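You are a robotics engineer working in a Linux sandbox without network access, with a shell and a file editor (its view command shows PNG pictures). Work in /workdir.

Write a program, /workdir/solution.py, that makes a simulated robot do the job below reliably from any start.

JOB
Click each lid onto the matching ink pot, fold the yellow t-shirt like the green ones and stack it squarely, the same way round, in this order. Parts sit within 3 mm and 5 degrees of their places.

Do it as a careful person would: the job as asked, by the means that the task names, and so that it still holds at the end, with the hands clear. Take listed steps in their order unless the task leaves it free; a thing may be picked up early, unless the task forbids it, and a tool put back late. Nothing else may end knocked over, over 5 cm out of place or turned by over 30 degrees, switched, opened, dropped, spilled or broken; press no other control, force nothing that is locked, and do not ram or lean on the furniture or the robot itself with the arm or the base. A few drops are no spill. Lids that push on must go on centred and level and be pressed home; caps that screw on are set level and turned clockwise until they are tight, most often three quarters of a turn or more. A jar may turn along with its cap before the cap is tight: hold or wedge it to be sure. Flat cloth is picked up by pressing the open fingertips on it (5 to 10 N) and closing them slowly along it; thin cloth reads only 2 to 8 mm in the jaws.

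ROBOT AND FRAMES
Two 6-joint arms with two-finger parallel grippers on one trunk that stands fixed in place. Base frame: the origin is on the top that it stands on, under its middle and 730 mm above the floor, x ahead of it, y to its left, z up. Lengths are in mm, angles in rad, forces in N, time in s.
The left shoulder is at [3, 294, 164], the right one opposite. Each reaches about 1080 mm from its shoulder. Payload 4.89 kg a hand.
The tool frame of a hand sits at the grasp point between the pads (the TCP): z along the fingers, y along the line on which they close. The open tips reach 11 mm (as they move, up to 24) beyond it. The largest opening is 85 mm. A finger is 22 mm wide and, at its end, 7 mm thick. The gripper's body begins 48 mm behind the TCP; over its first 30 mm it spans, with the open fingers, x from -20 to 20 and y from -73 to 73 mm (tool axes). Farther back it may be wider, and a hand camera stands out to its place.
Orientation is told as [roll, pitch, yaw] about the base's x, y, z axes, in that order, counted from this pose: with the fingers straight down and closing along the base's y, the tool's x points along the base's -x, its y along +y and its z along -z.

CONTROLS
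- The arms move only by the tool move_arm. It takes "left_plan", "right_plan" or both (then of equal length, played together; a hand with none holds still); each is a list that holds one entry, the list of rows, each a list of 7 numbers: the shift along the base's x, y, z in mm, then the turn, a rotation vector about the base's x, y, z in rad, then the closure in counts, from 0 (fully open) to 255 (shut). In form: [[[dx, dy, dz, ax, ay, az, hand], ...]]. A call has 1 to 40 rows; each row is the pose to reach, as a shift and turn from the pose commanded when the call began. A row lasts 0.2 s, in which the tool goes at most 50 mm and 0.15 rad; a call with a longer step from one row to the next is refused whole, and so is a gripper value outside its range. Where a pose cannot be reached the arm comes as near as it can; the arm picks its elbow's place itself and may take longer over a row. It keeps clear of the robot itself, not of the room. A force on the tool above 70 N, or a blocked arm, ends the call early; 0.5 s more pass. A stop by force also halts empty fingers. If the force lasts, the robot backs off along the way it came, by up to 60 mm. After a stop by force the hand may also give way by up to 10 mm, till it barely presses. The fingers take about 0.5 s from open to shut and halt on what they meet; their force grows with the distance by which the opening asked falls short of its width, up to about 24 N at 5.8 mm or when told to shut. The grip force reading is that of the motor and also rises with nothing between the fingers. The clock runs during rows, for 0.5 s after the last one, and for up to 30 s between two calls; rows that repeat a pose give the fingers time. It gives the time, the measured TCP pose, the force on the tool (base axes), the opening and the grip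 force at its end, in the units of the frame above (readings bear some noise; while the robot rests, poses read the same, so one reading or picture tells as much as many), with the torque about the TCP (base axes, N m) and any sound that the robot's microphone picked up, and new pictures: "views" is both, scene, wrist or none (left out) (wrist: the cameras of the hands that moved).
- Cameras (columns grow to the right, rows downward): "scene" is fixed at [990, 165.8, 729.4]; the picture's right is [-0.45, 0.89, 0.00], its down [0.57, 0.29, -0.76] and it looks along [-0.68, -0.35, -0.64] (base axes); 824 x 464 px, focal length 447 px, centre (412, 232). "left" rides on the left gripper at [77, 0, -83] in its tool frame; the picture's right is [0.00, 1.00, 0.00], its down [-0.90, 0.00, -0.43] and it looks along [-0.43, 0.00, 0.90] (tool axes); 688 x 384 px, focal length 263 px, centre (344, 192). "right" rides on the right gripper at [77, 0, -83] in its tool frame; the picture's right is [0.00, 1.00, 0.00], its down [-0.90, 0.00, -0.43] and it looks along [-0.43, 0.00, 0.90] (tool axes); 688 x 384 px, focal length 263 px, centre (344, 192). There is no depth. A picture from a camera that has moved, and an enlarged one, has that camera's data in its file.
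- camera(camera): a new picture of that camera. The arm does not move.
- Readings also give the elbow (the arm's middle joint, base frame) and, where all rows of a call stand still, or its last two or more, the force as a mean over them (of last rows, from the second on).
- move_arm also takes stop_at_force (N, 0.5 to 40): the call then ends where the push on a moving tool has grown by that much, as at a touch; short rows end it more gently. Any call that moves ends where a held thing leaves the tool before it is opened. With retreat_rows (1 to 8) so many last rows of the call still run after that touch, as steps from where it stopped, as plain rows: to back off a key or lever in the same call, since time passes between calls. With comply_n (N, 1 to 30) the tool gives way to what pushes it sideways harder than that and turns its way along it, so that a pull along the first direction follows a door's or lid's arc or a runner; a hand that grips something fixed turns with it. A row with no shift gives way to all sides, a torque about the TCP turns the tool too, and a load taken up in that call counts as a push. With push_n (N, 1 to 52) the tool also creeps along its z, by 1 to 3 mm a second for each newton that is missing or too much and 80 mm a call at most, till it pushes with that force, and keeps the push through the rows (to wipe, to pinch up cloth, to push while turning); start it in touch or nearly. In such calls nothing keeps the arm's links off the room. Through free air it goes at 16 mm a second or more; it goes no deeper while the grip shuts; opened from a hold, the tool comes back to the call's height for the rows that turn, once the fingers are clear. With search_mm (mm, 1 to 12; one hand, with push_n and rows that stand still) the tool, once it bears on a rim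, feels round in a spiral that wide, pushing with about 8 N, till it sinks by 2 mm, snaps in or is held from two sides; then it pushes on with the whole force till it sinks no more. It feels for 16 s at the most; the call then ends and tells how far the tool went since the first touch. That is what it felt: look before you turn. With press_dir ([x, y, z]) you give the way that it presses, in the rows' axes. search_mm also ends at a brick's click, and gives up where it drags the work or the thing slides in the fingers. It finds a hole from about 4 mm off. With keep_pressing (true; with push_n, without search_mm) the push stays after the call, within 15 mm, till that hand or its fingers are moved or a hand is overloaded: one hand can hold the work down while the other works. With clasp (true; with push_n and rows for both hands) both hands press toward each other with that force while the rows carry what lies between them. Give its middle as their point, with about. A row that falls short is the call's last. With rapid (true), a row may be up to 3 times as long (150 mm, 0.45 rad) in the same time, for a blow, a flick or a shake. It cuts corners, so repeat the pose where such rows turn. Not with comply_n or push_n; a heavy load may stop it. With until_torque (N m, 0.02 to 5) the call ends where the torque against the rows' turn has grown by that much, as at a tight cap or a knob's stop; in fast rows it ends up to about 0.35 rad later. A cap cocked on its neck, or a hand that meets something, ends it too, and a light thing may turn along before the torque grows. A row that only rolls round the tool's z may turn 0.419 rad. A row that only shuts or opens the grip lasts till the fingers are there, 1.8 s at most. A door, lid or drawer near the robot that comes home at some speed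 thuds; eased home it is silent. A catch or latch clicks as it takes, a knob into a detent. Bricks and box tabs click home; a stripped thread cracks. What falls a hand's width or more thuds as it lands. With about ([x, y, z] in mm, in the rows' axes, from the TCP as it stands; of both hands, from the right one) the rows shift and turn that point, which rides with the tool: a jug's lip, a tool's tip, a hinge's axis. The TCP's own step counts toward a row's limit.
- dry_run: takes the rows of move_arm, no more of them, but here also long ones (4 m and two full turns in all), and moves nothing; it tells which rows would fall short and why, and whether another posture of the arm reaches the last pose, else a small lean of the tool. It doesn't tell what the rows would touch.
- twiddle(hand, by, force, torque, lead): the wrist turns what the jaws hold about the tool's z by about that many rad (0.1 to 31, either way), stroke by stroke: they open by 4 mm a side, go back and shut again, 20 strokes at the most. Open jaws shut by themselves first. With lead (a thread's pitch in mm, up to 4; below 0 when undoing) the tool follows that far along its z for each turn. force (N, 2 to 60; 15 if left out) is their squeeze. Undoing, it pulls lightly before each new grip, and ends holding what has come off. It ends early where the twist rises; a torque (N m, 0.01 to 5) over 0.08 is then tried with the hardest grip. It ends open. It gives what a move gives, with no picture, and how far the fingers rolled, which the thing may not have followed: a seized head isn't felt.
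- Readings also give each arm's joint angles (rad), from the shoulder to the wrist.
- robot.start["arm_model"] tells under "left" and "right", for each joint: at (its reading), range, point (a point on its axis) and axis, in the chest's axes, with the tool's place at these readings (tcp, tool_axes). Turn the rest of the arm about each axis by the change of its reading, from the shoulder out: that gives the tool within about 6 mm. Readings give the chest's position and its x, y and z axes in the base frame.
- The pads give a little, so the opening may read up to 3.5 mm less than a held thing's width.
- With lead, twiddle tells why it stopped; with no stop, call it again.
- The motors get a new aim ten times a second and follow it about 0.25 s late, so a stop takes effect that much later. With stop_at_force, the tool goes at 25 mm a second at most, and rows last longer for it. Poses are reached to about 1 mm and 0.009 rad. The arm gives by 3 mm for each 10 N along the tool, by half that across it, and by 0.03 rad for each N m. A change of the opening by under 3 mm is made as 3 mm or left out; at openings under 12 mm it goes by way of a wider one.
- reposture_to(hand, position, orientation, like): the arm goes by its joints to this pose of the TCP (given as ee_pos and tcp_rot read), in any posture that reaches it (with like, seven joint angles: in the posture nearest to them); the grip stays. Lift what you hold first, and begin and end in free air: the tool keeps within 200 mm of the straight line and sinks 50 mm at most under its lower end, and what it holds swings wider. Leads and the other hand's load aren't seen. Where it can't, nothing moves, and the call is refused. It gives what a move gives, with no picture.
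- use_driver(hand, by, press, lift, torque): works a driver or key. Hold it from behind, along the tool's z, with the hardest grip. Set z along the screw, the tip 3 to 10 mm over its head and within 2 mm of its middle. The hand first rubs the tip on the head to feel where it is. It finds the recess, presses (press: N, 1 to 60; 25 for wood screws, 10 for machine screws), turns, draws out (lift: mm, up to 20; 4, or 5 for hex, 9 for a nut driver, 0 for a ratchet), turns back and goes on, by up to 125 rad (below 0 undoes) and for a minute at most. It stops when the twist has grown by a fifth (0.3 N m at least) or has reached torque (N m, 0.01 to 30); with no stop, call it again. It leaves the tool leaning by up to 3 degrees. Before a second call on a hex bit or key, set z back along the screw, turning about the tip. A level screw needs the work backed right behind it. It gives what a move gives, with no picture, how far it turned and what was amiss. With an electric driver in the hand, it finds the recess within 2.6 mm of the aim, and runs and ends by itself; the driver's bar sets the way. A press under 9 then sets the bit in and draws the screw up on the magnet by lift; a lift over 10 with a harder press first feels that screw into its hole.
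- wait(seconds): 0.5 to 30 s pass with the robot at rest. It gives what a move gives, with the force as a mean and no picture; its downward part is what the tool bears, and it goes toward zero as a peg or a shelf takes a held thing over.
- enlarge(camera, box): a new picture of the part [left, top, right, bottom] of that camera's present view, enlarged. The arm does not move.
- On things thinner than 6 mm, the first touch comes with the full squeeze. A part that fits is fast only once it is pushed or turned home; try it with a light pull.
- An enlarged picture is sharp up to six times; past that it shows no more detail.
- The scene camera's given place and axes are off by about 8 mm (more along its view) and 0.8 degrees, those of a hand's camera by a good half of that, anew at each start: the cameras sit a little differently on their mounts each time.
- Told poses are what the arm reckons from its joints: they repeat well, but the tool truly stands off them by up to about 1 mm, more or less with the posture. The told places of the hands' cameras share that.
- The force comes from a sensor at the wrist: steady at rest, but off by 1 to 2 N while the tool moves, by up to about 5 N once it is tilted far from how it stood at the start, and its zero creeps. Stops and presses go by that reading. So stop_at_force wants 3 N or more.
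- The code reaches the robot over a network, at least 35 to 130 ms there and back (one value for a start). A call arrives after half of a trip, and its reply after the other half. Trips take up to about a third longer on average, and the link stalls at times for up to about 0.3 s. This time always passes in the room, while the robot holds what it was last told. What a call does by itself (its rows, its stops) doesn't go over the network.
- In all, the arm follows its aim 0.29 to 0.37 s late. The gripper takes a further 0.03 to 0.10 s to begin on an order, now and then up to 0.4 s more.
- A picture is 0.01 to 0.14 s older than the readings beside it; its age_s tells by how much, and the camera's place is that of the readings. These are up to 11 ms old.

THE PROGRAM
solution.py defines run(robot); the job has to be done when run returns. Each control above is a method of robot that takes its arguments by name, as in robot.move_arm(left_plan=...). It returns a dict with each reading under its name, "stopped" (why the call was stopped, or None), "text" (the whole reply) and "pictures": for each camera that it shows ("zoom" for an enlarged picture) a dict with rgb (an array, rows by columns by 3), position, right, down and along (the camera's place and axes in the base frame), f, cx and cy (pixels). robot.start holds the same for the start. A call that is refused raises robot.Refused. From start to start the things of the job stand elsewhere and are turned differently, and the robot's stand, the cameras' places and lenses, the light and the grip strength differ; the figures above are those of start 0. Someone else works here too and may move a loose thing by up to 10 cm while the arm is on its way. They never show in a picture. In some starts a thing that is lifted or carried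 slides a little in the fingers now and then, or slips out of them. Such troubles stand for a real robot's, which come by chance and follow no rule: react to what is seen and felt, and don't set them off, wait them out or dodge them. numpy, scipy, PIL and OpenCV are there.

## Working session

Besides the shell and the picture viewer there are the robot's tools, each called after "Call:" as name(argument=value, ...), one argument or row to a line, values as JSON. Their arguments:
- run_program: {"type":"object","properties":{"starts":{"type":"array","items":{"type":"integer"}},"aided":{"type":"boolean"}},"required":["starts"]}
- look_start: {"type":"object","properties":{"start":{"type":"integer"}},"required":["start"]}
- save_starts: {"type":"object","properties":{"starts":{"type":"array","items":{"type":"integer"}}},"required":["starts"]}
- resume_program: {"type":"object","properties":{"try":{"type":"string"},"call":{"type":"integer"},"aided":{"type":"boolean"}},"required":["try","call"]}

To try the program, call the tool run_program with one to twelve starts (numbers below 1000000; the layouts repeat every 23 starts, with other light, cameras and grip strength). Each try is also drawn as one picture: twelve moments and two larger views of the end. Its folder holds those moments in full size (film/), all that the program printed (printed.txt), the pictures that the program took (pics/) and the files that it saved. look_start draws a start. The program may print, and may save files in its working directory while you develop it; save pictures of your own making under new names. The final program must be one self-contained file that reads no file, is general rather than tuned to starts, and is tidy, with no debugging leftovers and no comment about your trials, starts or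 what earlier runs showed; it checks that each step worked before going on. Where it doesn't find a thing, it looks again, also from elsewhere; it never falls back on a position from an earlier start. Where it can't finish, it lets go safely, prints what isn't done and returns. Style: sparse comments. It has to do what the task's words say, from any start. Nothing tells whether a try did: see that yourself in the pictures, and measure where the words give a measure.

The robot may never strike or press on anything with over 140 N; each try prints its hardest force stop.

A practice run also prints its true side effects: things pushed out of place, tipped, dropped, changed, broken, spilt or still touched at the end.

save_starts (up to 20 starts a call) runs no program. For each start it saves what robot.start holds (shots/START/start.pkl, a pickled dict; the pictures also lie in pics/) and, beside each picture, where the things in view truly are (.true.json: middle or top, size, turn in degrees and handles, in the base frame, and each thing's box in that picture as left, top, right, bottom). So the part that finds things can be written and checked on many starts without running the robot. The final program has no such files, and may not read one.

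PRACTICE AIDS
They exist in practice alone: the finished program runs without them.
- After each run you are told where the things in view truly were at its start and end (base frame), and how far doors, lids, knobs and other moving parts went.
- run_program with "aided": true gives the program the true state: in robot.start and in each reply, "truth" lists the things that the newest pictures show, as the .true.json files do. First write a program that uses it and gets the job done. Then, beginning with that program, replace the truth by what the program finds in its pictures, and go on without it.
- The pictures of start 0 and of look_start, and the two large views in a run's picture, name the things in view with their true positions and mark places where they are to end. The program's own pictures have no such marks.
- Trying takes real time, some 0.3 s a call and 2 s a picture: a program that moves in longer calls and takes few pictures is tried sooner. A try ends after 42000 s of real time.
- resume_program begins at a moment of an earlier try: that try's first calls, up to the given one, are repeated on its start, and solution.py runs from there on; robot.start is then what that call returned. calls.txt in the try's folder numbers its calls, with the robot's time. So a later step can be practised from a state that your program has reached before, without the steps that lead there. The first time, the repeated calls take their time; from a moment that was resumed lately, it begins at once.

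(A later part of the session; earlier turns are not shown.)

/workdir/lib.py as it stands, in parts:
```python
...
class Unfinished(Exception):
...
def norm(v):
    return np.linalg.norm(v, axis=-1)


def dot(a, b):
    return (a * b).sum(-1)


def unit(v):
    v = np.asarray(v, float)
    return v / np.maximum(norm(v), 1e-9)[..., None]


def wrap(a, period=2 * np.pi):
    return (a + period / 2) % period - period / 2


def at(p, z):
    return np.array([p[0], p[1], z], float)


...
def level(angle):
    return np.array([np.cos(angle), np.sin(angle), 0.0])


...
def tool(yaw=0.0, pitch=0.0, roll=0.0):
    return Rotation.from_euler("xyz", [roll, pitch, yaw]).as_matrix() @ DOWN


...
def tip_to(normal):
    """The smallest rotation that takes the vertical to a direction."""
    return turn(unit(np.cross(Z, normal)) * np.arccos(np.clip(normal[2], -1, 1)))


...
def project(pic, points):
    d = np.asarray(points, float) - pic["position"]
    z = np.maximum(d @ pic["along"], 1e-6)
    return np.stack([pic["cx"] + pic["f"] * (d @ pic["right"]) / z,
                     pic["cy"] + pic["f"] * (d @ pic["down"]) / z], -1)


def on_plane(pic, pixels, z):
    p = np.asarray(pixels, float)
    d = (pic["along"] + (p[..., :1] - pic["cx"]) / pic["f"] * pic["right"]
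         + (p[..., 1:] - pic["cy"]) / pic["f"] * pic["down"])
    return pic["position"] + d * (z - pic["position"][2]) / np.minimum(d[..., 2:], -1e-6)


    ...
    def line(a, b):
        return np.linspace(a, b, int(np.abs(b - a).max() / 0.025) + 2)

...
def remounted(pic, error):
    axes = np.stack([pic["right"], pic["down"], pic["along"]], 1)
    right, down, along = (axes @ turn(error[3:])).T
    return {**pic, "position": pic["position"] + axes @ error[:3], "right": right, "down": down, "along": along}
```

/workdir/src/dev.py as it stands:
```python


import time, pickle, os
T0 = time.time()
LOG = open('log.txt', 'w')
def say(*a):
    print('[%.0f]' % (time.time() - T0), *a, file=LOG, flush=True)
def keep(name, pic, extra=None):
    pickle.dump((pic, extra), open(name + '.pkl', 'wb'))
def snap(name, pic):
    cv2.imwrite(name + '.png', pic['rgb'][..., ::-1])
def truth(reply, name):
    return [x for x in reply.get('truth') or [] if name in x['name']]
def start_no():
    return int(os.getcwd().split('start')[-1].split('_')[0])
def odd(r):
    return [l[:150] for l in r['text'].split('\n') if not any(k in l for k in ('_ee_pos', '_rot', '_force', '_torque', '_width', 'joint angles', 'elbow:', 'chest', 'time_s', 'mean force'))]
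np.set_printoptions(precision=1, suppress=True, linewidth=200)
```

View /workdir/tmp/m.png

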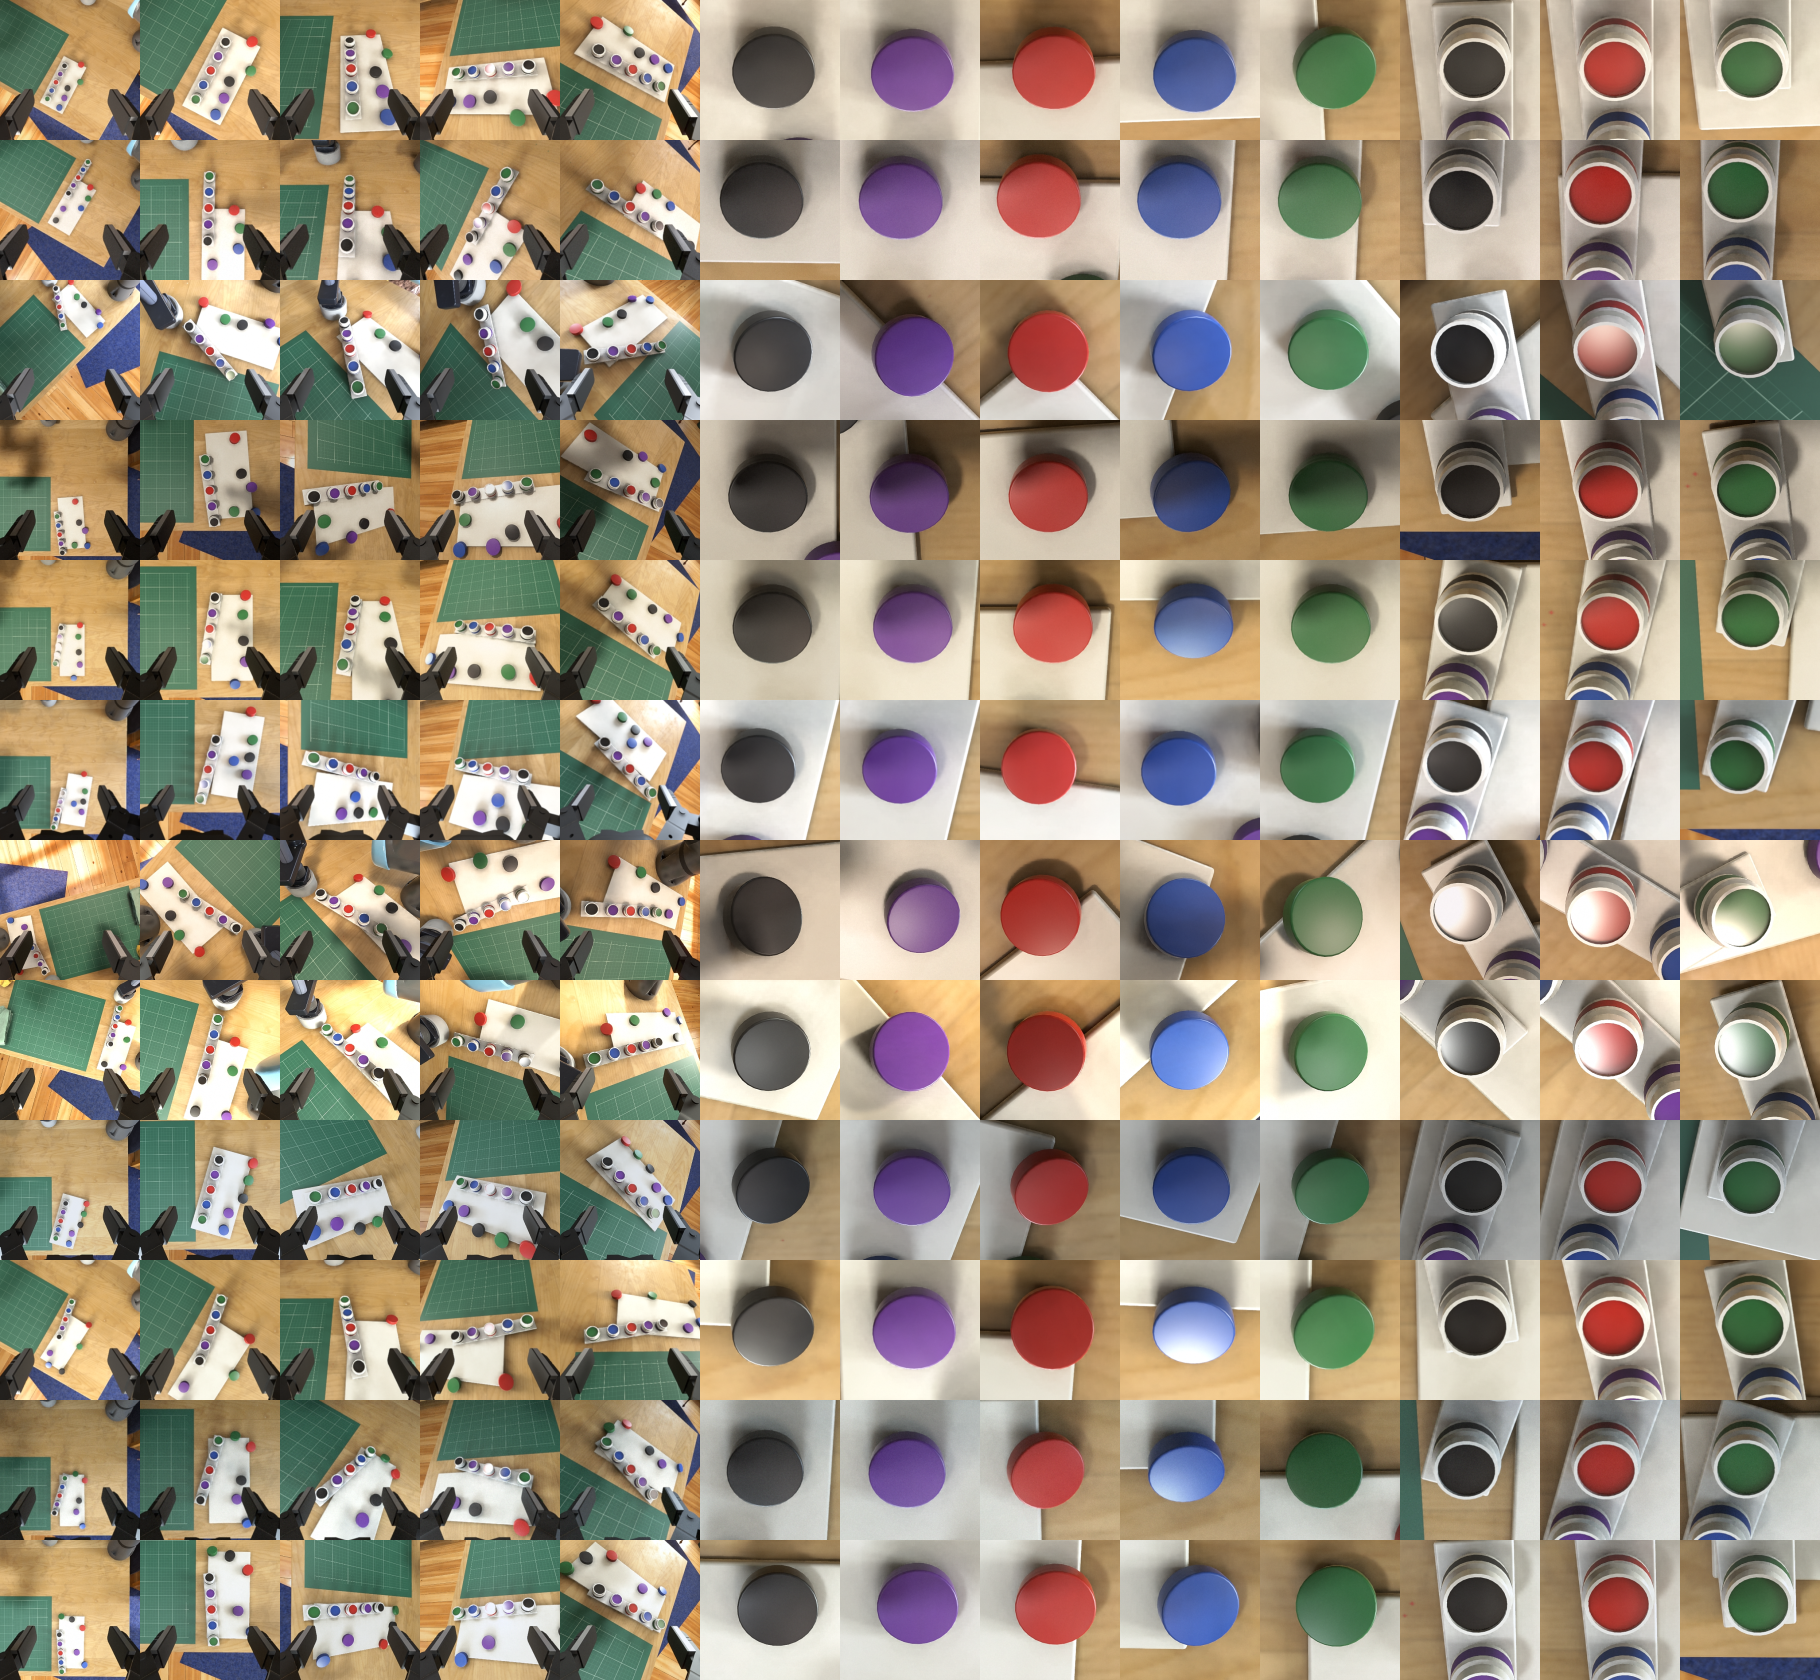

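```bash
cd /workdir && sed -i "s/'joint angles', /'joint angles', 'joints allow', /" src/dev.py && cat > src/b_ink.py <<'EOF'


# ---------------------------------------------------------------- seeing lids and pots

HUES = {"red": (3, 13), "green": (121, 24), "blue": (225, 22), "purple": (277, 26), "black": None}
# radius, and the heights of the outline on the side toward the camera and away from it
LID, INK = (18.0, -4.6, 4.6), (13.6, 0.0, -1.0)
LID_Z, POT_Z, PITCH = 10.5, 34.0, 52.0
RING = np.array([level(a) for a in np.arange(60) * np.pi / 30])


def hsv(rgb):
    return np.moveaxis(cv2.cvtColor(rgb.astype(np.float32) / 255, cv2.COLOR_RGB2HSV), -1, 0)


def tint(rgb, colour):
    """How strongly each pixel has an ink's colour."""
    hue, saturation, value = hsv(rgb)
    if colour == "black":
        dark = np.log((np.percentile(value, 92) + 0.03) / (value + 0.03))
        return np.clip(0.55 * dark, 0, 1) * np.clip((0.62 - saturation) / 0.3, 0.2, 1)
    middle, width = HUES[colour]
    return saturation * np.exp(-(wrap(hue - middle, 360) / width) ** 2)


def sample(image, pixels):
    pixels = pixels.astype(np.float32)
    return cv2.remap(image, pixels[..., 0] - 0.5, pixels[..., 1] - 0.5, cv2.INTER_LINEAR, borderMode=cv2.BORDER_REPLICATE)


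def inside(pic, pixels, border=0):
    return ((pixels > border) & (pixels < np.array(pic["rgb"].shape[1::-1]) - border)).all(-1)


def plan_grid(middle, half, step, z):
    x, y = (np.arange(middle[i] - half[i], middle[i] + half[i], step) for i in (0, 1))
    return np.stack([*np.meshgrid(x, y, indexing="ij"), np.full((len(x), len(y)), float(z))], -1)


def outline(pic, shape, centre, normal, grow=0.0):
    radius, near, far = shape
    out = RING @ tip_to(normal).T
    facing = out @ (pic["position"] - centre) > radius
    rim = centre + np.where(facing, near, far)[:, None] * normal
    return project(pic, rim + (radius + np.asarray(grow)[..., None, None]) * out)


def fit_round(pic, colour, shape, centre, normal=Z, trust=(0.0, 0.0, 0.15, 2.5), use=True, reach=7.0):
    """Fits a lid or a pot's ink to the edges in a picture; gives its centre, its normal and the share of edge found.

    trust weighs the first guess: along x, y and z by the mm, and its tilt by the rad."""
    image = tint(pic["rgb"], colour)
    frame = tip_to(normal)
    x = np.zeros(5)

    def pose(x):
        return centre + x[:3], frame @ unit([x[3], x[4], 1.0])

    for width in (reach, reach / 2, 1.6):
        grow = np.linspace(-width, width, 41)
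        pixels = outline(pic, shape, *pose(x), grow)
        span = (pixels[-1] - pixels[0]) / (2 * width)
        scale = norm(span)
        blur = max(0.3, 0.7 / scale.mean()) / (grow[1] - grow[0])
        drop = -ndimage.gaussian_filter1d(sample(image, pixels), blur, axis=0, order=1, mode="nearest") * blur * 2.5
        best = np.clip((drop * np.exp(-(grow[:, None] / (1.3 * width)) ** 2)).argmax(0), 1, 39)
        column = np.arange(len(RING))
        before, peak, after = (drop[best + k, column] for k in (-1, 0, 1))
        shift = np.clip((before - after) / np.minimum(2 * (before + after - 2 * peak), -1e-6), -0.5, 0.5)
        edges = pixels[best, column] + (shift * (grow[1] - grow[0]))[:, None] * span
        seen = inside(pic, edges, 2) & use
        weight = np.clip(peak / 0.1, 0, 1) * seen

        def misfit(x):
            return dot(outline(pic, shape, *pose(x)) - edges, span) / scale ** 2

        def cost(x):
            soft = 0.12 * width + 0.15 / scale.mean()
            off = misfit(x)
            return np.r_[weight * np.sign(off) * soft * np.sqrt(np.log1p((off / soft) ** 2)),
                         x[:3] * trust[:3], x[3:] * trust[3], x[:2] * 0.01]

        x = least_squares(cost, x, x_scale=[1, 1, 1, 0.05, 0.05], max_nfev=25).x
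    found = (np.abs(misfit(x)) < 0.3 + 0.35 / scale.mean()) & (weight > 0.5)
    return (*pose(x), found.sum() / max(np.sum(np.broadcast_to(use, len(RING))), 1))


def disc_filter(inner, outer):
    r = np.hypot(*np.mgrid[-outer:outer + 1, -outer:outer + 1])
    mask = ((r >= inner) & (r <= outer)).astype(np.float32)
    return mask / mask.sum()


def find_rounds(pic, middle, half, colours=HUES):
    """The lids and pots that a picture shows around a point, as (kind, colour, centre, normal, quality)."""
    grid = plan_grid(middle, half, 2.0, 24)
    pixels = project(pic, grid)
    valid = inside(pic, pixels, 3)
    found = []
    for colour in colours:
        image = sample(tint(pic["rgb"], colour), pixels)
        core, ring = (cv2.filter2D(image, -1, disc_filter(*r)) for r in ((0, 5), (11, 13)))
        spread = np.sqrt(np.maximum(cv2.filter2D(image ** 2, -1, disc_filter(0, 5)) - core ** 2, 0))
        score = (core - 1.3 * ring - spread) * valid
        peaks = np.argwhere((score == ndimage.maximum_filter(score, 15)) & (score > 0.07))
        for i, j in sorted(peaks, key=lambda ij: -score[tuple(ij)])[:4]:
            fits = [(*fit_round(pic, colour, shape, on_plane(pic, pixels[i, j], z), trust=(0, 0, 0.4, tilt)), kind)
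                    for kind, shape, z, tilt in (("lid", LID, LID_Z, 6.0), ("pot", INK, POT_Z, 15.0))]
            fits = [f for f in fits if abs(f[0][2] - (LID_Z if f[3] == "lid" else POT_Z)) < 16 and f[2] > 0.55]
            if fits:
                centre, normal, quality, kind = max(fits, key=lambda f: f[2])
                found.append((kind, colour, on_plane(pic, project(pic, centre), LID_Z if kind == "lid" else POT_Z),
                              normal, quality))
    return found
EOF
cat src/a_geo.py src/b_ink.py > lib.py; cat > tmp/t4.py <<'EOF'
import sys; sys.path.insert(0,'/workdir')
from lib import *
import pickle,time
np.set_printoptions(precision=1,suppress=True,linewidth=200)
ORDER=['black','purple','red','blue','green']
def truths(T):
    s=T['ink pot strip']; d=level(np.radians(s['yaw']-90)); o={}
    for k,n in enumerate(ORDER):
        o['pot',n]=np.array(s['centre'])+52*(k-2)*d+15*Z
        if n+' pot lid' in T: o['lid',n]=np.array(T[n+' pot lid']['centre'])
    return o
def load(s):
    out,T=pickle.load(open('runs/012_start%d/set.pkl'%s,'rb'))
    return [(t,h,{k:np.asarray(v) for k,v in p.items()},ps) for t,h,p,ps in out],T
STARTS=(1,3,5,9,13,14,15,16,17,19,21,22)
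if __name__=='__main__':
  for s in STARTS:
    out,T=load(s); G=truths(T); line=[]
    t=time.time()
    for tag,h,pic,_ in out[:5]:
        F=find_rounds(pic,[430,130],[520,400])
        good=[f for f in F if (f[0],f[1]) in G and norm((f[2]-G[f[0],f[1]])[:2])<18]
        bad=[(f[0],f[1],f[2][:2].astype(int).tolist(),round(f[4],2)) for f in F if not any(f is g for g in good)]
        line.append('%dp%dl%s'%(sum(f[0]=='pot' for f in good),sum(f[0]=='lid' for f in good),bad or ''))
    print(s,round(time.time()-t,1),' '.join(line))
EOF
python3 tmp/t4.py
```

```text
1 5.4 5p4l[('pot', 'green', [461, 213], np.float64(0.98)), ('pot', 'blue', [276, 489], np.float64(0.62)), ('lid', 'black', [147, 506], np.float64(0.63))] 5p5l[('pot', 'blue', [527, 468], np.float64(0.63)), ('lid', 'blue', [747, 63], np.float64(0.58)), ('pot', 'black', [870, -101], np.float64(0.63))] 5p5l 4p4l 5p4l[('pot', 'black', [903, 425], np.float64(0.68))]
3 5.0 5p5l[('pot', 'blue', [231, 476], np.float64(0.58)), ('pot', 'black', [121, 474], np.float64(0.73)), ('lid', 'black', [661, -55], np.float64(0.57))] 5p4l 5p1l 4p5l 4p3l[('pot', 'black', [590, 390], np.float64(0.8)), ('pot', 'black', [659, 426], np.float64(0.77))]
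5 5.5 5p4l[('lid', 'black', [567, 356], np.float64(0.65)), ('pot', 'black', [60, 16], np.float64(0.58))] 4p5l 5p5l 5p5l 5p5l
9 6.0 5p5l[('pot', 'blue', [323, 476], np.float64(0.6)), ('pot', 'black', [775, 407], np.float64(0.65))] 5p4l[('pot', 'black', [475, 456], np.float64(0.63)), ('pot', 'black', [836, 257], np.float64(0.6))] 5p4l[('pot', 'red', [10, 64], np.float64(0.72)), ('pot', 'red', [11, 198], np.float64(0.77)), ('pot', 'red', [0, 146], np.float64(0.63)), ('pot', 'black', [539, 160], np.float64(0.6))] 3p5l 4p4l[('pot', 'blue', [749, 206], np.float64(0.87))]
13 5.8 1p2l[('pot', 'green', [471, 176], np.float64(1.0)), ('pot', 'blue', [706, 150], np.float64(0.98)), ('pot', 'purple', [630, 183], np.float64(0.92)), ('lid', 'black', [169, 493], np.float64(0.58)), ('pot', 'black', [549, 353], np.float64(0.63))] 3p4l[('pot', 'black', [355, 454], np.float64(0.73))] 4p3l 5p2l 5p4l[('pot', 'blue', [700, 133], np.float64(0.82)), ('pot', 'blue', [911, 406], np.float64(0.57)), ('pot', 'black', [900, 403], np.float64(0.67))]
14 6.2 3p4l[('pot', 'green', [551, 213], np.float64(0.85)), ('pot', 'black', [213, 469], np.float64(0.58))] 3p5l[('lid', 'blue', [839, -14], np.float64(0.57))] 3p3l[('lid', 'black', [530, 142], np.float64(0.57))] 2p2l 5p2l[('lid', 'black', [810, 52], np.float64(0.73))]
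15 6.2 3p1l[('pot', 'red', [-18, 195], np.float64(0.68)), ('pot', 'purple', [211, 307], np.float64(0.75)), ('pot', 'black', [198, 264], np.float64(0.73)), ('pot', 'black', [663, -125], np.float64(0.78))] 5p5l 5p4l 3p5l[('lid', 'blue', [-41, -164], np.float64(0.58)), ('pot', 'black', [144, 256], np.float64(0.63)), ('lid', 'black', [24, 267], np.float64(0.82))] 5p4l[('pot', 'blue', [194, 370], np.float64(0.75)), ('pot', 'black', [617, 439], np.float64(0.58))]
16 5.2 5p4l[('pot', 'blue', [238, 526], np.float64(0.68)), ('pot', 'black', [684, 123], np.float64(0.62)), ('pot', 'black', [311, 339], np.float64(0.57))] 5p3l[('pot', 'black', [503, 140], np.float64(0.6))] 5p3l[('pot', 'blue', [282, 372], np.float64(0.6)), ('pot', 'black', [115, 374], np.float64(0.68))] 4p4l 5p3l[('pot', 'blue', [263, 356], np.float64(0.68)), ('pot', 'black', [263, 349], np.float64(0.83))]
17 5.4 5p5l[('pot', 'blue', [815, 275], np.float64(0.7)), ('lid', 'black', [198, 488], np.float64(0.6)), ('pot', 'black', [535, 335], np.float64(0.63))] 5p5l[('lid', 'blue', [834, 62], np.float64(0.57)), ('lid', 'black', [411, 484], np.float64(0.6))] 5p4l[('pot', 'black', [-58, -43], np.float64(0.7))] 4p5l 4p3l
19 4.9 4p3l[('pot', 'green', [485, 222], np.float64(0.8)), ('pot', 'blue', [660, 126], np.float64(0.8)), ('pot', 'black', [163, 479], np.float64(0.6))] 5p3l[('pot', 'black', [388, 475], np.float64(0.62))] 5p1l 4p3l 5p3l[('pot', 'green', [477, 206], np.float64(0.77)), ('pot', 'blue', [703, 373], np.float64(0.72)), ('lid', 'blue', [855, 468], np.float64(0.57)), ('pot', 'black', [642, 190], np.float64(0.95))]
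21 5.6 5p4l[('pot', 'green', [453, 158], np.float64(0.98)), ('pot', 'blue', [321, 469], np.float64(0.58)), ('pot', 'blue', [816, 69], np.float64(0.57)), ('pot', 'black', [215, 467], np.float64(0.67)), ('pot', 'black', [545, 326], np.float64(0.7))] 5p5l[('pot', 'black', [411, 447], np.float64(0.62))] 3p3l[('pot', 'red', [20, 296], np.float64(0.65)), ('pot', 'green', [481, 150], np.float64(0.63)), ('pot', 'black', [55, 511], np.float64(0.68))] 3p2l 4p4l[('pot', 'blue', [739, 180], np.float64(0.95)), ('lid', 'black', [733, 65], np.float64(0.68)), ('pot', 'black', [934, 49], np.float64(0.72))]
22 5.3 5p5l[('pot', 'blue', [323, 483], np.float64(0.57)), ('pot', 'black', [540, 365], np.float64(0.6))] 5p4l[('pot', 'black', [852, -239], np.float64(0.57))] 5p4l[('pot', 'red', [-26, 147], np.float64(0.88)), ('pot', 'red', [-14, 62], np.float64(0.6)), ('pot', 'black', [-29, 172], np.float64(0.75))] 4p4l 5p5l[('pot', 'black', [929, 12], np.float64(0.65))]
```

```bash
cd /workdir && cat >> src/b_ink.py <<'EOF'


def find_strip(rounds):
    """The row of five pots among round things: its middle, its direction, and the things in its five places."""
    best, most = None, 0
    for a in rounds:
        for b in rounds:
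            span = norm((b[2] - a[2])[:2])
            if a[0] != "pot" or not 1.5 < span / PITCH < 4.5 or abs(span / round(span / PITCH) - PITCH) > 3.5:
                continue
            step = at(b[2] - a[2], 0) / round(span / PITCH)
            for shift in range(5 - round(span / PITCH)):
                row = [max((f for f in rounds if norm((f[2] - a[2] - (k - shift) * step)[:2]) < 8),
                           key=lambda f: f[4], default=None) for k in range(5)]
                filled = [f for f in row if f]
                merit = sum(f[4] * (1 if f[0] == "pot" else 0.5) for f in filled)
                if len({f[1] for f in filled}) == len(filled) >= 3 and merit > most:
                    best, most = (a[2] + (2 - shift) * step, unit(step), row), merit
    return best


def calibrate(sightings):
    """The error of a hand camera's mount, and true places, from (key, picture, rough place) in several views."""
    keys = sorted({key for key, _, _ in sightings})
    first = np.array([next(p for key, _, p in sightings if key == k) for k in keys])
    pixels = [project(pic, p) for _, pic, p in sightings]

    def cost(x):
        places = first + x[6:].reshape(-1, 3)
        off = [(project(remounted(pic, x[:6]), places[keys.index(key)]) - seen) * 263 / pic["f"]
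               for (key, pic, _), seen in zip(sightings, pixels)]
        return np.r_[np.ravel(off) / 0.4, x[:3] / 6, x[3:6] / 0.012, x[6:] / 15]

    x = least_squares(cost, np.zeros(6 + first.size), loss="soft_l1", x_scale="jac", max_nfev=30).x
    return x[:6], dict(zip(keys, first + x[6:].reshape(-1, 3)))
EOF
cat src/a_geo.py src/b_ink.py > lib.py; cat > tmp/t5.py <<'EOF'
from t4 import *
EL=[];EP=[]
for s in STARTS:
    out,T=load(s); G=truths(T)
    st=find_strip(find_rounds(out[0][2],[430,130],[520,400]))
    S=[]
    for tag,h,pic,_ in out[1:5]:
        for f in find_rounds(pic,G['pot','red'],[300,300]):
            if (f[0],f[1]) in G and norm((f[2]-G[f[0],f[1]])[:2])<18 and f[4]>0.7: S.append(((f[0],f[1]),pic,f[2]))
    e,P=calibrate(S)
    d=np.array([P[k]-G[k] for k in P if k[0]=='pot'])
    line=''
    for tag,h,pic,_ in out[5:]:
        if h!='left': continue
        pic=remounted(pic,e)
        if tag[:3]=='lid':
            n=tag[4:]; g=G['lid',n]; c,nn,q=fit_round(pic,n,LID,at(g,LID_Z)+[2,-2,0]); tl=np.degrees(np.arccos(nn[2]))
            EL.append([*(c-g),tl-T[n+' pot lid']['tilt'],q]); line+=' %s%.0f/%d(%.2f)'%(n[:3],tl,T[n+' pot lid']['tilt'],q)
        else:
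            n=ORDER[int(tag[4:])+2]; g=G['pot',n]; c,nn,q=fit_round(pic,n,INK,at(g,POT_Z)+[2,-2,0]); tl=np.degrees(np.arccos(nn[2]))
            EP.append([*(c-g),tl-T['ink pot strip']['tilt'],q]); line+=' P%.0f/%d(%.2f)'%(tl,T['ink pot strip']['tilt'],q)
    print(s,st and sum(f is not None for f in st[2]),e[:3],np.degrees(e[3:]),d.mean(0),line)
np.set_printoptions(precision=2)
for E in (EL,EP):
    E=np.array(E); E=E[E[:,4]>0.6]; print(len(E),E.mean(0),E.std(0),np.abs(E-E.mean(0)).max(0))
EOF
cd tmp && sed -i "s#'runs/#'/workdir/runs/#" t4.py && python3 t5.py
```

```text
1 5 [-0.5  2.   9.2] [ 0.8 -0.3  0.5] [-0.4 -0.5 -0. ]  bla13/0(0.93) pur13/0(0.85) red13/0(0.85) blu13/0(0.85) gre22/15(0.62) P3/0(0.95) P2/0(1.00) P1/0(0.93)
3 5 [6.5 6.3 7.9] [-0.  -0.2 -0.2] [-0.4  0.3  0. ]  bla12/0(0.88) pur11/0(0.88) red12/0(0.87) blu11/0(0.90) gre12/0(0.92) P7/3(1.00) P4/3(1.00) P3/3(0.97)
5 5 [ 1.  -0.6  6.1] [ 0.2 -0.  -0.3] [ 0.4 -0.8 -0.1]  bla3/0(0.88) red8/12(0.77) blu3/0(0.92) gre3/0(0.80) P5/4(0.98) P6/4(0.87) P2/4(0.38)
9 5 [ 0.2 -1.7 -0.3] [ 0.2  0.1 -0.3] [-0.5 -0.5 -0.8]  bla13/0(0.75) pur13/0(0.78) red11/0(0.87) blu22/14(0.78) gre12/0(0.82) P3/0(1.00) P3/0(1.00) P2/0(0.98)
13 None [-0.6  1.3 -1.6] [-0.3 -0.  -0.2] [-0.2 -2.5 -0.9]  bla1/0(0.92) pur13/0(0.83) red12/0(0.80) blu11/13(0.88) gre12/0(0.87) P8/8(1.00) P8/8(0.95) P9/8(1.00)
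14 3 [ 5.9  0.8 -1.7] [-0.2  0.  -1. ] [ 1.5 -2.4  0.6]  bla1/0(0.85) pur14/0(0.72) red5/13(0.82) blu1/0(0.93) gre13/0(0.72) P10/6(0.93) P9/6(0.95) P9/6(1.00)
15 3 [ 3.9 -2.1  1.8] [ 0.2  0.1 -0.4] [ 0.5 -0.4 -0.4]  bla1/0(0.83) red13/14(0.90) blu7/0(1.00) gre12/0(0.85) P4/0(0.67) P3/0(0.72) P2/0(0.28)
16 5 [ 2.3 -1.2 -0.1] [-0.2 -0.2 -0.6] [ 0.2  0.2 -0.1]  bla5/0(0.88) pur8/0(0.78) red14/14(0.85) blu13/14(0.78) gre12/0(0.73) P3/0(0.97) P3/0(0.73) P1/0(0.58)
17 5 [ 1.9  1.4 -4.3] [ 0.1 -0.4  0.3] [ 0.3  0.6 -0.1]  bla16/18(0.85) pur2/0(0.95) red16/18(0.92) blu0/0(0.93) gre13/16(0.73) P3/0(1.00) P1/0(1.00) P1/0(1.00)
19 4 [-0.2  1.   4.4] [0.2 0.  0.3] [-0.3  0.9  1. ]  bla8/12(0.90) pur12/0(0.90) red5/13(0.95) blu11/14(0.70) gre21/13(0.62) P4/0(0.95) P1/0(1.00) P1/0(1.00)
21 5 [2.  1.4 0.9] [ 0.2  0.1 -0.5] [ 1.2 -0.1 -1.8]  bla2/0(0.90) pur3/0(0.90) red17/18(0.92) blu17/18(0.97) gre5/16(0.80) P2/0(0.95) P2/0(0.98) P2/0(0.97)
22 5 [-1.3  3.7  1.7] [ 0.3 -0.2 -0.4] [ 0.5  1.  -0. ]  bla11/0(0.88) pur11/0(0.80) red2/0(0.93) blu15/16(0.82) gre9/17(0.93) P5/0(0.95) P2/0(0.93) P2/0(1.00)
58 [ 1.75 -0.02 -1.56  4.89  0.85] [2.16 0.68 2.73 6.94 0.08] [ 5.36  1.98  7.98 16.01  0.23]
33 [-0.26 -0.43  1.03  2.14  0.95] [1.64 1.2  3.11 1.31 0.08] [3.72 2.82 7.98 2.63 0.28]
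```

```bash
cd /workdir/tmp && cat > t6.py <<'EOF'
from t4 import *
E={}
tiles=[]
for s in STARTS:
    out,T=load(s); G=truths(T)
    S=[]
    for tag,h,pic,_ in out[1:5]:
        for f in find_rounds(pic,G['pot','red'],[300,300]):
            if (f[0],f[1]) in G and norm((f[2]-G[f[0],f[1]])[:2])<18 and f[4]>0.7: S.append(((f[0],f[1]),pic,f[2]))
    E[s]=calibrate(S)
pickle.dump(E,open('cal.pkl','wb'))
for s in (1,9,14,16):
    out,T=load(s); G=truths(T)
    for tag,h,pic,_ in out[5:12]:
        if tag in('pot -2',): continue
        pic=remounted(pic,E[s][0]); n=tag[4:] if tag[0]=='l' else 'red'
        g=at(G['lid',n],G['lid',n][2]) if tag[0]=='l' else at(G['pot',n],POT_Z)
        sh=LID if tag[0]=='l' else INK
        c,nn,q=fit_round(pic,n,sh,g,trust=(0,0,5,200))
        im=pic['rgb'][...,::-1].copy()
        for p in outline(pic,sh,c,nn): cv2.circle(im,tuple((p-.5).round().astype(int).tolist()),1,(0,255,255),-1)
        u,v=project(pic,c).astype(int); im=cv2.copyMakeBorder(im,99,99,0,0,0)
        tiles.append(im[v+99-135:v+99+135,u-135:u+135])
cv2.imwrite('m.png',np.vstack([np.hstack(tiles[i:i+6]) for i in range(0,24,6)]))
EOF
python3 t6.py
```

```text
(no output)
```

View /workdir/tmp/m.png

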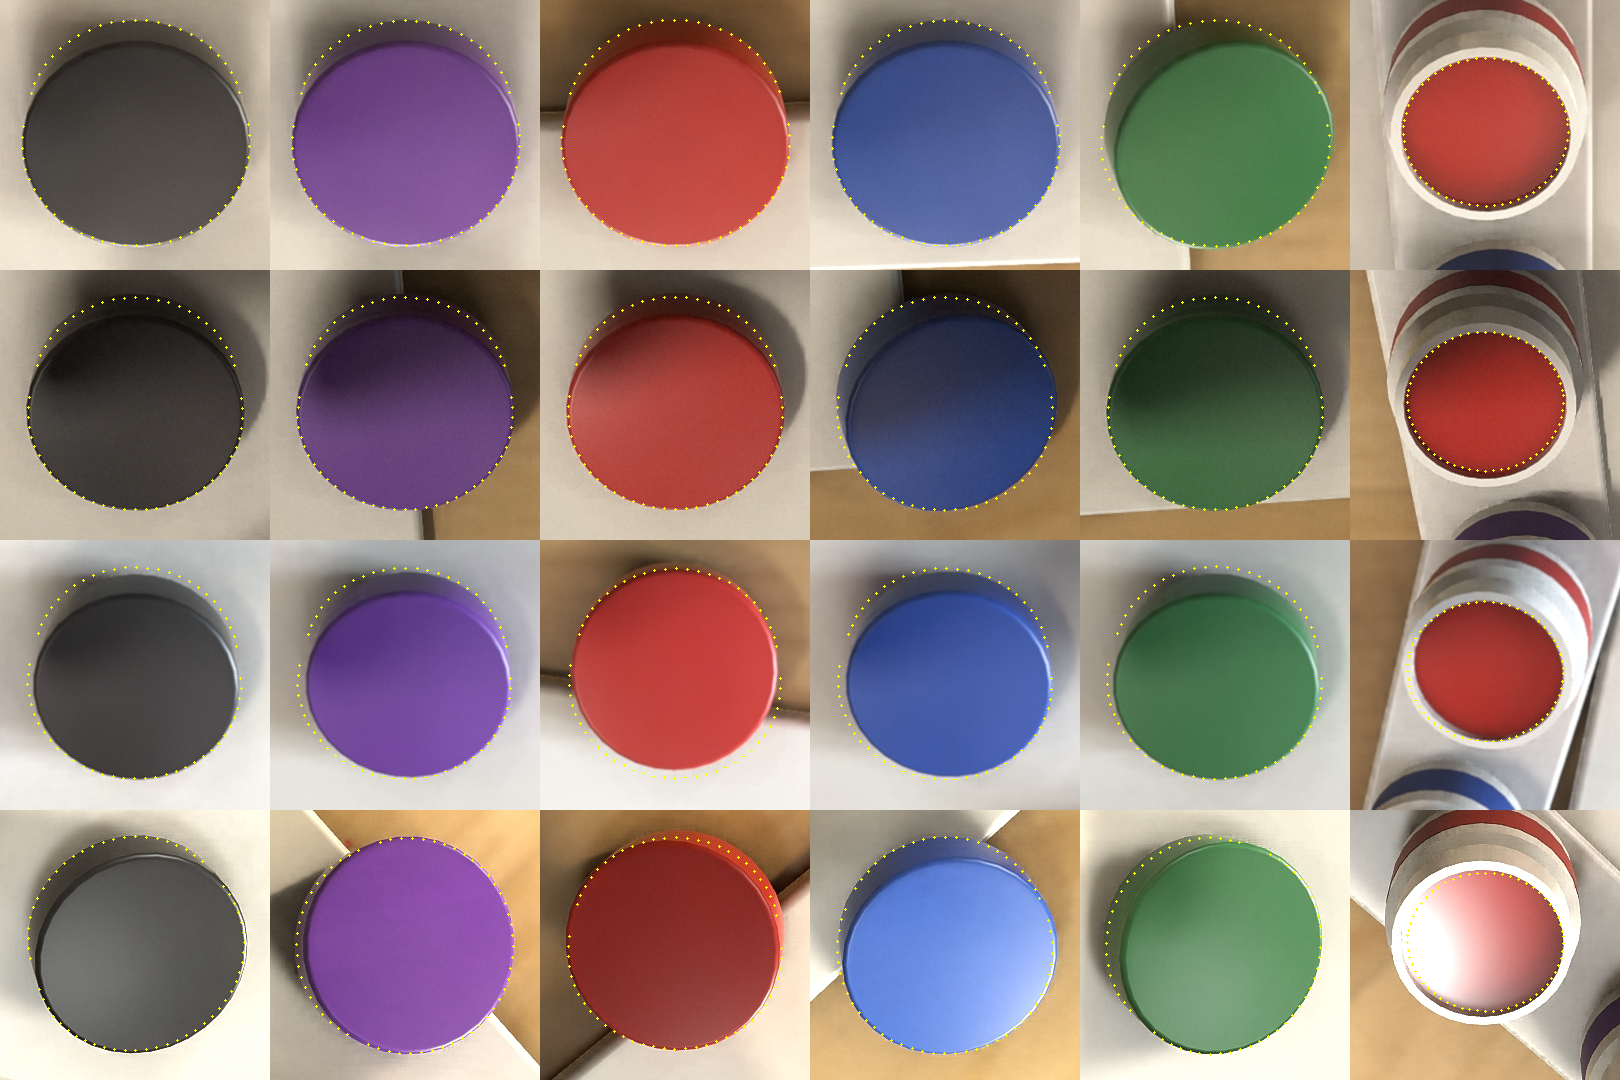

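```bash
cd /workdir/tmp && cat > t7.py <<'EOF'
from t4 import *
import json,glob
for s in list(range(26))+[46,47]:
    st=pickle.load(open('/workdir/shots/%d/start.pkl'%s,'rb'))
    T={}
    for f in sorted(glob.glob('/workdir/shots/%d/pics/*.true.json'%s)):
        t=json.load(open(f))
        for x in (t if isinstance(t,list) else t.get('things')): T[x['name']]=x
    p=st['pictures']['left']; R=tool(*st['left_tcp_rot'][::-1])
    print(s,T['red pot lid']['size'],T['ink pot strip']['size'],T.get('folded green t-shirt',{}).get('size'),p['f'],p['cx'],p['cy'],R.T@(np.array(p['position'])-st['left_ee_pos']),round(float(np.arcsin(-(R.T@p['along'])[0])),3),[k for k in p if k not in('rgb','position','right','down','along','f','cx','cy')] if s==0 else '')
EOF
python3 t7.py
```

```text
0 [36.0, 36.0, 10.0] [40.0, 256.0, 30.0] [189.0, 229.0, 21.0] 263.2 344.0 192.0 [ 76.8  -1.  -83.5] 0.444 ['age_s']
1 [36.0, 36.0, 10.0] [40.0, 256.0, 30.0] [189.0, 229.0, 21.0] 263.2 344.0 192.0 [ 77.1  -1.2 -83.2] 0.444 
2 [36.0, 36.0, 10.0] [40.0, 256.0, 30.0] [189.0, 229.0, 21.0] 263.2 344.0 192.0 [ 76.9  -1.  -83.3] 0.443 
3 [36.0, 36.0, 10.0] [40.0, 256.0, 30.0] [189.0, 229.0, 21.0] 263.2 344.0 192.0 [ 78.1  -1.3 -82.7] 0.444 
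4 [36.0, 36.0, 10.0] [40.0, 256.0, 30.0] [189.0, 229.0, 21.0] 263.2 344.0 192.0 [ 77.1  -1.  -83.3] 0.445 
5 [36.0, 36.0, 10.0] [40.0, 256.0, 30.0] [189.0, 229.0, 21.0] 263.2 344.0 192.0 [ 76.9  -1.1 -83.4] 0.444 
6 [36.0, 36.0, 10.0] [40.0, 256.0, 30.0] [189.0, 229.0, 21.0] 263.2 344.0 192.0 [ 76.9  -1.  -83.1] 0.445 
7 [36.0, 36.0, 10.0] [40.0, 256.0, 30.0] [189.0, 229.0, 21.0] 263.2 344.0 192.0 [ 76.6  -0.8 -83.9] 0.445 
8 [36.0, 36.0, 10.0] [40.0, 256.0, 30.0] [189.0, 229.0, 21.0] 263.2 344.0 192.0 [ 76.9  -0.8 -83.3] 0.444 
9 [36.0, 36.0, 10.0] [40.0, 256.0, 30.0] None 263.2 344.0 192.0 [ 77.1  -1.  -83.4] 0.447 
10 [36.0, 36.0, 10.0] [40.0, 256.0, 30.0] [189.0, 229.0, 21.0] 263.2 344.0 192.0 [ 76.9  -1.  -83.3] 0.445 
11 [36.0, 36.0, 10.0] [40.0, 256.0, 30.0] [189.0, 229.0, 21.0] 263.2 344.0 192.0 [ 77.   -1.  -83.4] 0.445 
12 [36.0, 36.0, 10.0] [40.0, 256.0, 30.0] [189.0, 229.0, 21.0] 263.2 344.0 192.0 [ 77.3  -0.9 -83.5] 0.444 
13 [36.0, 36.0, 10.0] [40.0, 256.0, 30.0] [189.0, 229.0, 21.0] 263.2 344.0 192.0 [ 76.8  -1.2 -83.1] 0.446 
14 [36.0, 36.0, 10.0] [40.0, 256.0, 30.0] [189.0, 229.0, 21.0] 263.2 344.0 192.0 [ 76.8  -1.1 -83.3] 0.445 
15 [36.0, 36.0, 10.0] [40.0, 256.0, 30.0] [189.0, 229.0, 21.0] 263.2 344.0 192.0 [ 76.9  -0.7 -83.4] 0.445 
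16 [36.0, 36.0, 10.0] [40.0, 256.0, 30.0] [189.0, 229.0, 21.0] 263.2 344.0 192.0 [ 77.2  -1.2 -83.4] 0.447 
17 [36.0, 36.0, 10.0] [40.0, 256.0, 30.0] [189.0, 229.0, 21.0] 263.2 344.0 192.0 [ 76.9  -1.  -83.4] 0.445 
18 [36.0, 36.0, 10.0] [40.0, 256.0, 30.0] [189.0, 229.0, 21.0] 263.2 344.0 192.0 [ 77.1  -0.8 -83.2] 0.446 
19 [36.0, 36.0, 10.0] [40.0, 256.0, 30.0] [189.0, 229.0, 21.0] 263.2 344.0 192.0 [ 76.9  -0.9 -83.1] 0.443 
20 [36.0, 36.0, 10.0] [40.0, 256.0, 30.0] [189.0, 229.0, 21.0] 263.2 344.0 192.0 [ 76.8  -0.9 -83.2] 0.445 
21 [36.0, 36.0, 10.0] [40.0, 256.0, 30.0] [189.0, 229.0, 21.0] 263.2 344.0 192.0 [ 77.   -0.8 -83.4] 0.446 
22 [36.0, 36.0, 10.0] [40.0, 256.0, 30.0] None 263.2 344.0 192.0 [ 76.9  -0.9 -83.5] 0.443 
23 [36.0, 36.0, 10.0] [40.0, 256.0, 30.0] [189.0, 229.0, 21.0] 263.2 344.0 192.0 [ 77.1  -0.8 -83.4] 0.444 
24 [36.0, 36.0, 10.0] [40.0, 256.0, 30.0] [189.0, 229.0, 21.0] 263.2 344.0 192.0 [ 76.7  -0.8 -83.2] 0.445 
25 [36.0, 36.0, 10.0] [40.0, 256.0, 30.0] [189.0, 229.0, 21.0] 263.2 344.0 192.0 [ 76.7  -0.8 -83.4] 0.446 
46 [36.0, 36.0, 10.0] [40.0, 256.0, 30.0] [189.0, 229.0, 21.0] 263.2 344.0 192.0 [ 76.9  -1.4 -83.3] 0.445 
47 [36.0, 36.0, 10.0] [40.0, 256.0, 30.0] [189.0, 229.0, 21.0] 263.2 344.0 192.0 [ 76.8  -1.  -83.6] 0.444 
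```

```bash
cd /workdir/tmp && cat > t8.py <<'EOF'
from t4 import *
np.set_printoptions(precision=3)
def cal(S,mode):
    keys=sorted({k for k,_,_ in S}); first=np.array([next(p for key,_,p in S if key==k) for k in keys]); pix=[project(pic,p) for _,pic,p in S]
    def off(x):
        pl=first+x[8:].reshape(-1,3); o=[]
        for (key,pic,_),seen in zip(S,pix):
            u=(project(remounted(pic,x[:6]),pl[keys.index(key)])-[344,192])/263.2
            o.append(u*(1+x[6])*(1+x[7]*(u@u))*263.2+[344,192]-seen)
        return np.array(o)
    def cost(x): return np.r_[off(x).ravel()/.4,x[:3]/6,x[3:6]/.012,x[6]/(.05 if mode>0 else 1e-5),x[7]/(.1 if mode>1 else 1e-5),x[8:]/15]
    x=least_squares(cost,np.zeros(8+first.size),loss='soft_l1',x_scale='jac',max_nfev=40).x
    return x,dict(zip(keys,first+x[8:].reshape(-1,3))),np.median(norm(off(x)))
for s in STARTS:
    out,T=load(s); G=truths(T); S=[]
    for tag,h,pic,_ in out[1:5]:
        for f in find_rounds(pic,G['pot','red'],[300,300]):
            if (f[0],f[1]) in G and norm((f[2]-G[f[0],f[1]])[:2])<18 and f[4]>0.7: S.append(((f[0],f[1]),pic,f[2]))
    o=[]
    for m in range(3):
        x,P,r=cal(S,m); o.append('%.2f z%.1f f%.3f k%.3f L%.1f'%(r,x[2],x[6],x[7],norm(P['pot','black']-P['pot','green'])))
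    print(s,' | '.join(o))
EOF
python3 t8.py
```

```text
1 0.19 z9.2 f0.000 k0.000 L207.2 | 0.19 z9.2 f0.001 k0.000 L207.1 | 0.18 z5.2 f0.011 k0.051 L206.7
3 0.13 z7.9 f-0.000 k0.000 L209.7 | 0.13 z8.3 f-0.005 k0.000 L210.3 | 0.13 z5.8 f-0.002 k0.042 L210.4
5 0.15 z6.1 f0.000 k-0.000 L206.3 | 0.15 z6.8 f0.005 k0.000 L204.8 | 0.16 z5.9 f0.008 k0.004 L204.9
9 0.13 z-0.3 f0.000 k-0.000 L209.6 | 0.13 z-0.2 f0.001 k0.000 L209.4 | 0.13 z-0.5 f0.002 k0.003 L209.3
13 0.11 z-1.6 f0.000 k-0.000 L210.1 | 0.11 z-1.7 f0.002 k-0.000 L209.9 | 0.11 z-1.0 f0.000 k-0.022 L210.2Traceback (most recent call last):
  File "/workdir/tmp/t8.py", line 21, in <module>
    x,P,r=cal(S,m); o.append('%.2f z%.1f f%.3f k%.3f L%.1f'%(r,x[2],x[6],x[7],norm(P['pot','black']-P['pot','green'])))
                                                                                                    ~^^^^^^^^^^^^^^^
KeyError: ('pot', 'green')
```

```bash
cd /workdir/tmp && sed -i "s/norm(P\['pot','black'\]-P\['pot','green'\])/2*norm(P['pot','black']-P['pot','red'])/" t8.py && python3 t8.py | tail -8;  python3 - <<'EOF'
from t4 import *
for s in (1,14,17):
    out,T=load(s)
    for tag,h,pic,ps in out[4:7]: print(s,tag,pic['f'],pic['cx'],pic['cy'],pic['rgb'].shape)
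EOF
```

```text
13 0.11 z-1.6 f0.000 k-0.000 L210.0 | 0.11 z-1.7 f0.002 k-0.000 L209.8 | 0.11 z-1.0 f0.000 k-0.022 L210.1
14 0.24 z-1.7 f-0.000 k-0.000 L203.0 | 0.22 z-1.2 f-0.020 k-0.000 L206.3 | 0.19 z-0.1 f-0.022 k-0.031 L206.8
15 0.19 z1.8 f0.000 k-0.000 L208.1 | 0.19 z2.1 f0.003 k-0.000 L207.3 | 0.20 z2.8 f0.001 k-0.007 L207.5
16 0.13 z-0.1 f0.000 k-0.000 L208.2 | 0.13 z0.2 f0.004 k-0.000 L207.3 | 0.13 z0.5 f0.002 k-0.003 L207.5
17 0.10 z-4.3 f0.000 k-0.000 L207.7 | 0.10 z-4.3 f0.007 k-0.000 L206.4 | 0.08 z-2.2 f-0.000 k-0.037 L207.3
19 0.10 z4.4 f-0.000 k0.000 L210.7 | 0.11 z4.7 f-0.009 k0.000 L212.1 | 0.12 z1.6 f-0.005 k0.040 L212.6
21 0.14 z0.9 f-0.000 k0.000 L207.4 | 0.14 z0.9 f-0.001 k0.000 L207.5 | 0.14 z0.7 f0.000 k0.004 L207.5
22 0.14 z1.7 f-0.000 k0.000 L210.3 | 0.14 z1.7 f-0.002 k0.000 L210.7 | 0.14 z0.0 f0.005 k0.017 L210.0
1 v3 263.2 344.0 192.0 (384, 688, 3)
1 lid black 1052.8 344.0 192.0 (384, 688, 3)
1 lid purple 1052.8 344.0 192.0 (384, 688, 3)
14 v3 263.2 344.0 192.0 (384, 688, 3)
14 lid black 1052.8 344.0 192.0 (384, 688, 3)
14 lid purple 1052.8 344.0 192.0 (384, 688, 3)
17 v3 263.2 344.0 192.0 (384, 688, 3)
17 lid black 1052.8 344.0 192.0 (384, 688, 3)
17 lid purple 1052.8 344.0 192.0 (384, 688, 3)
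```

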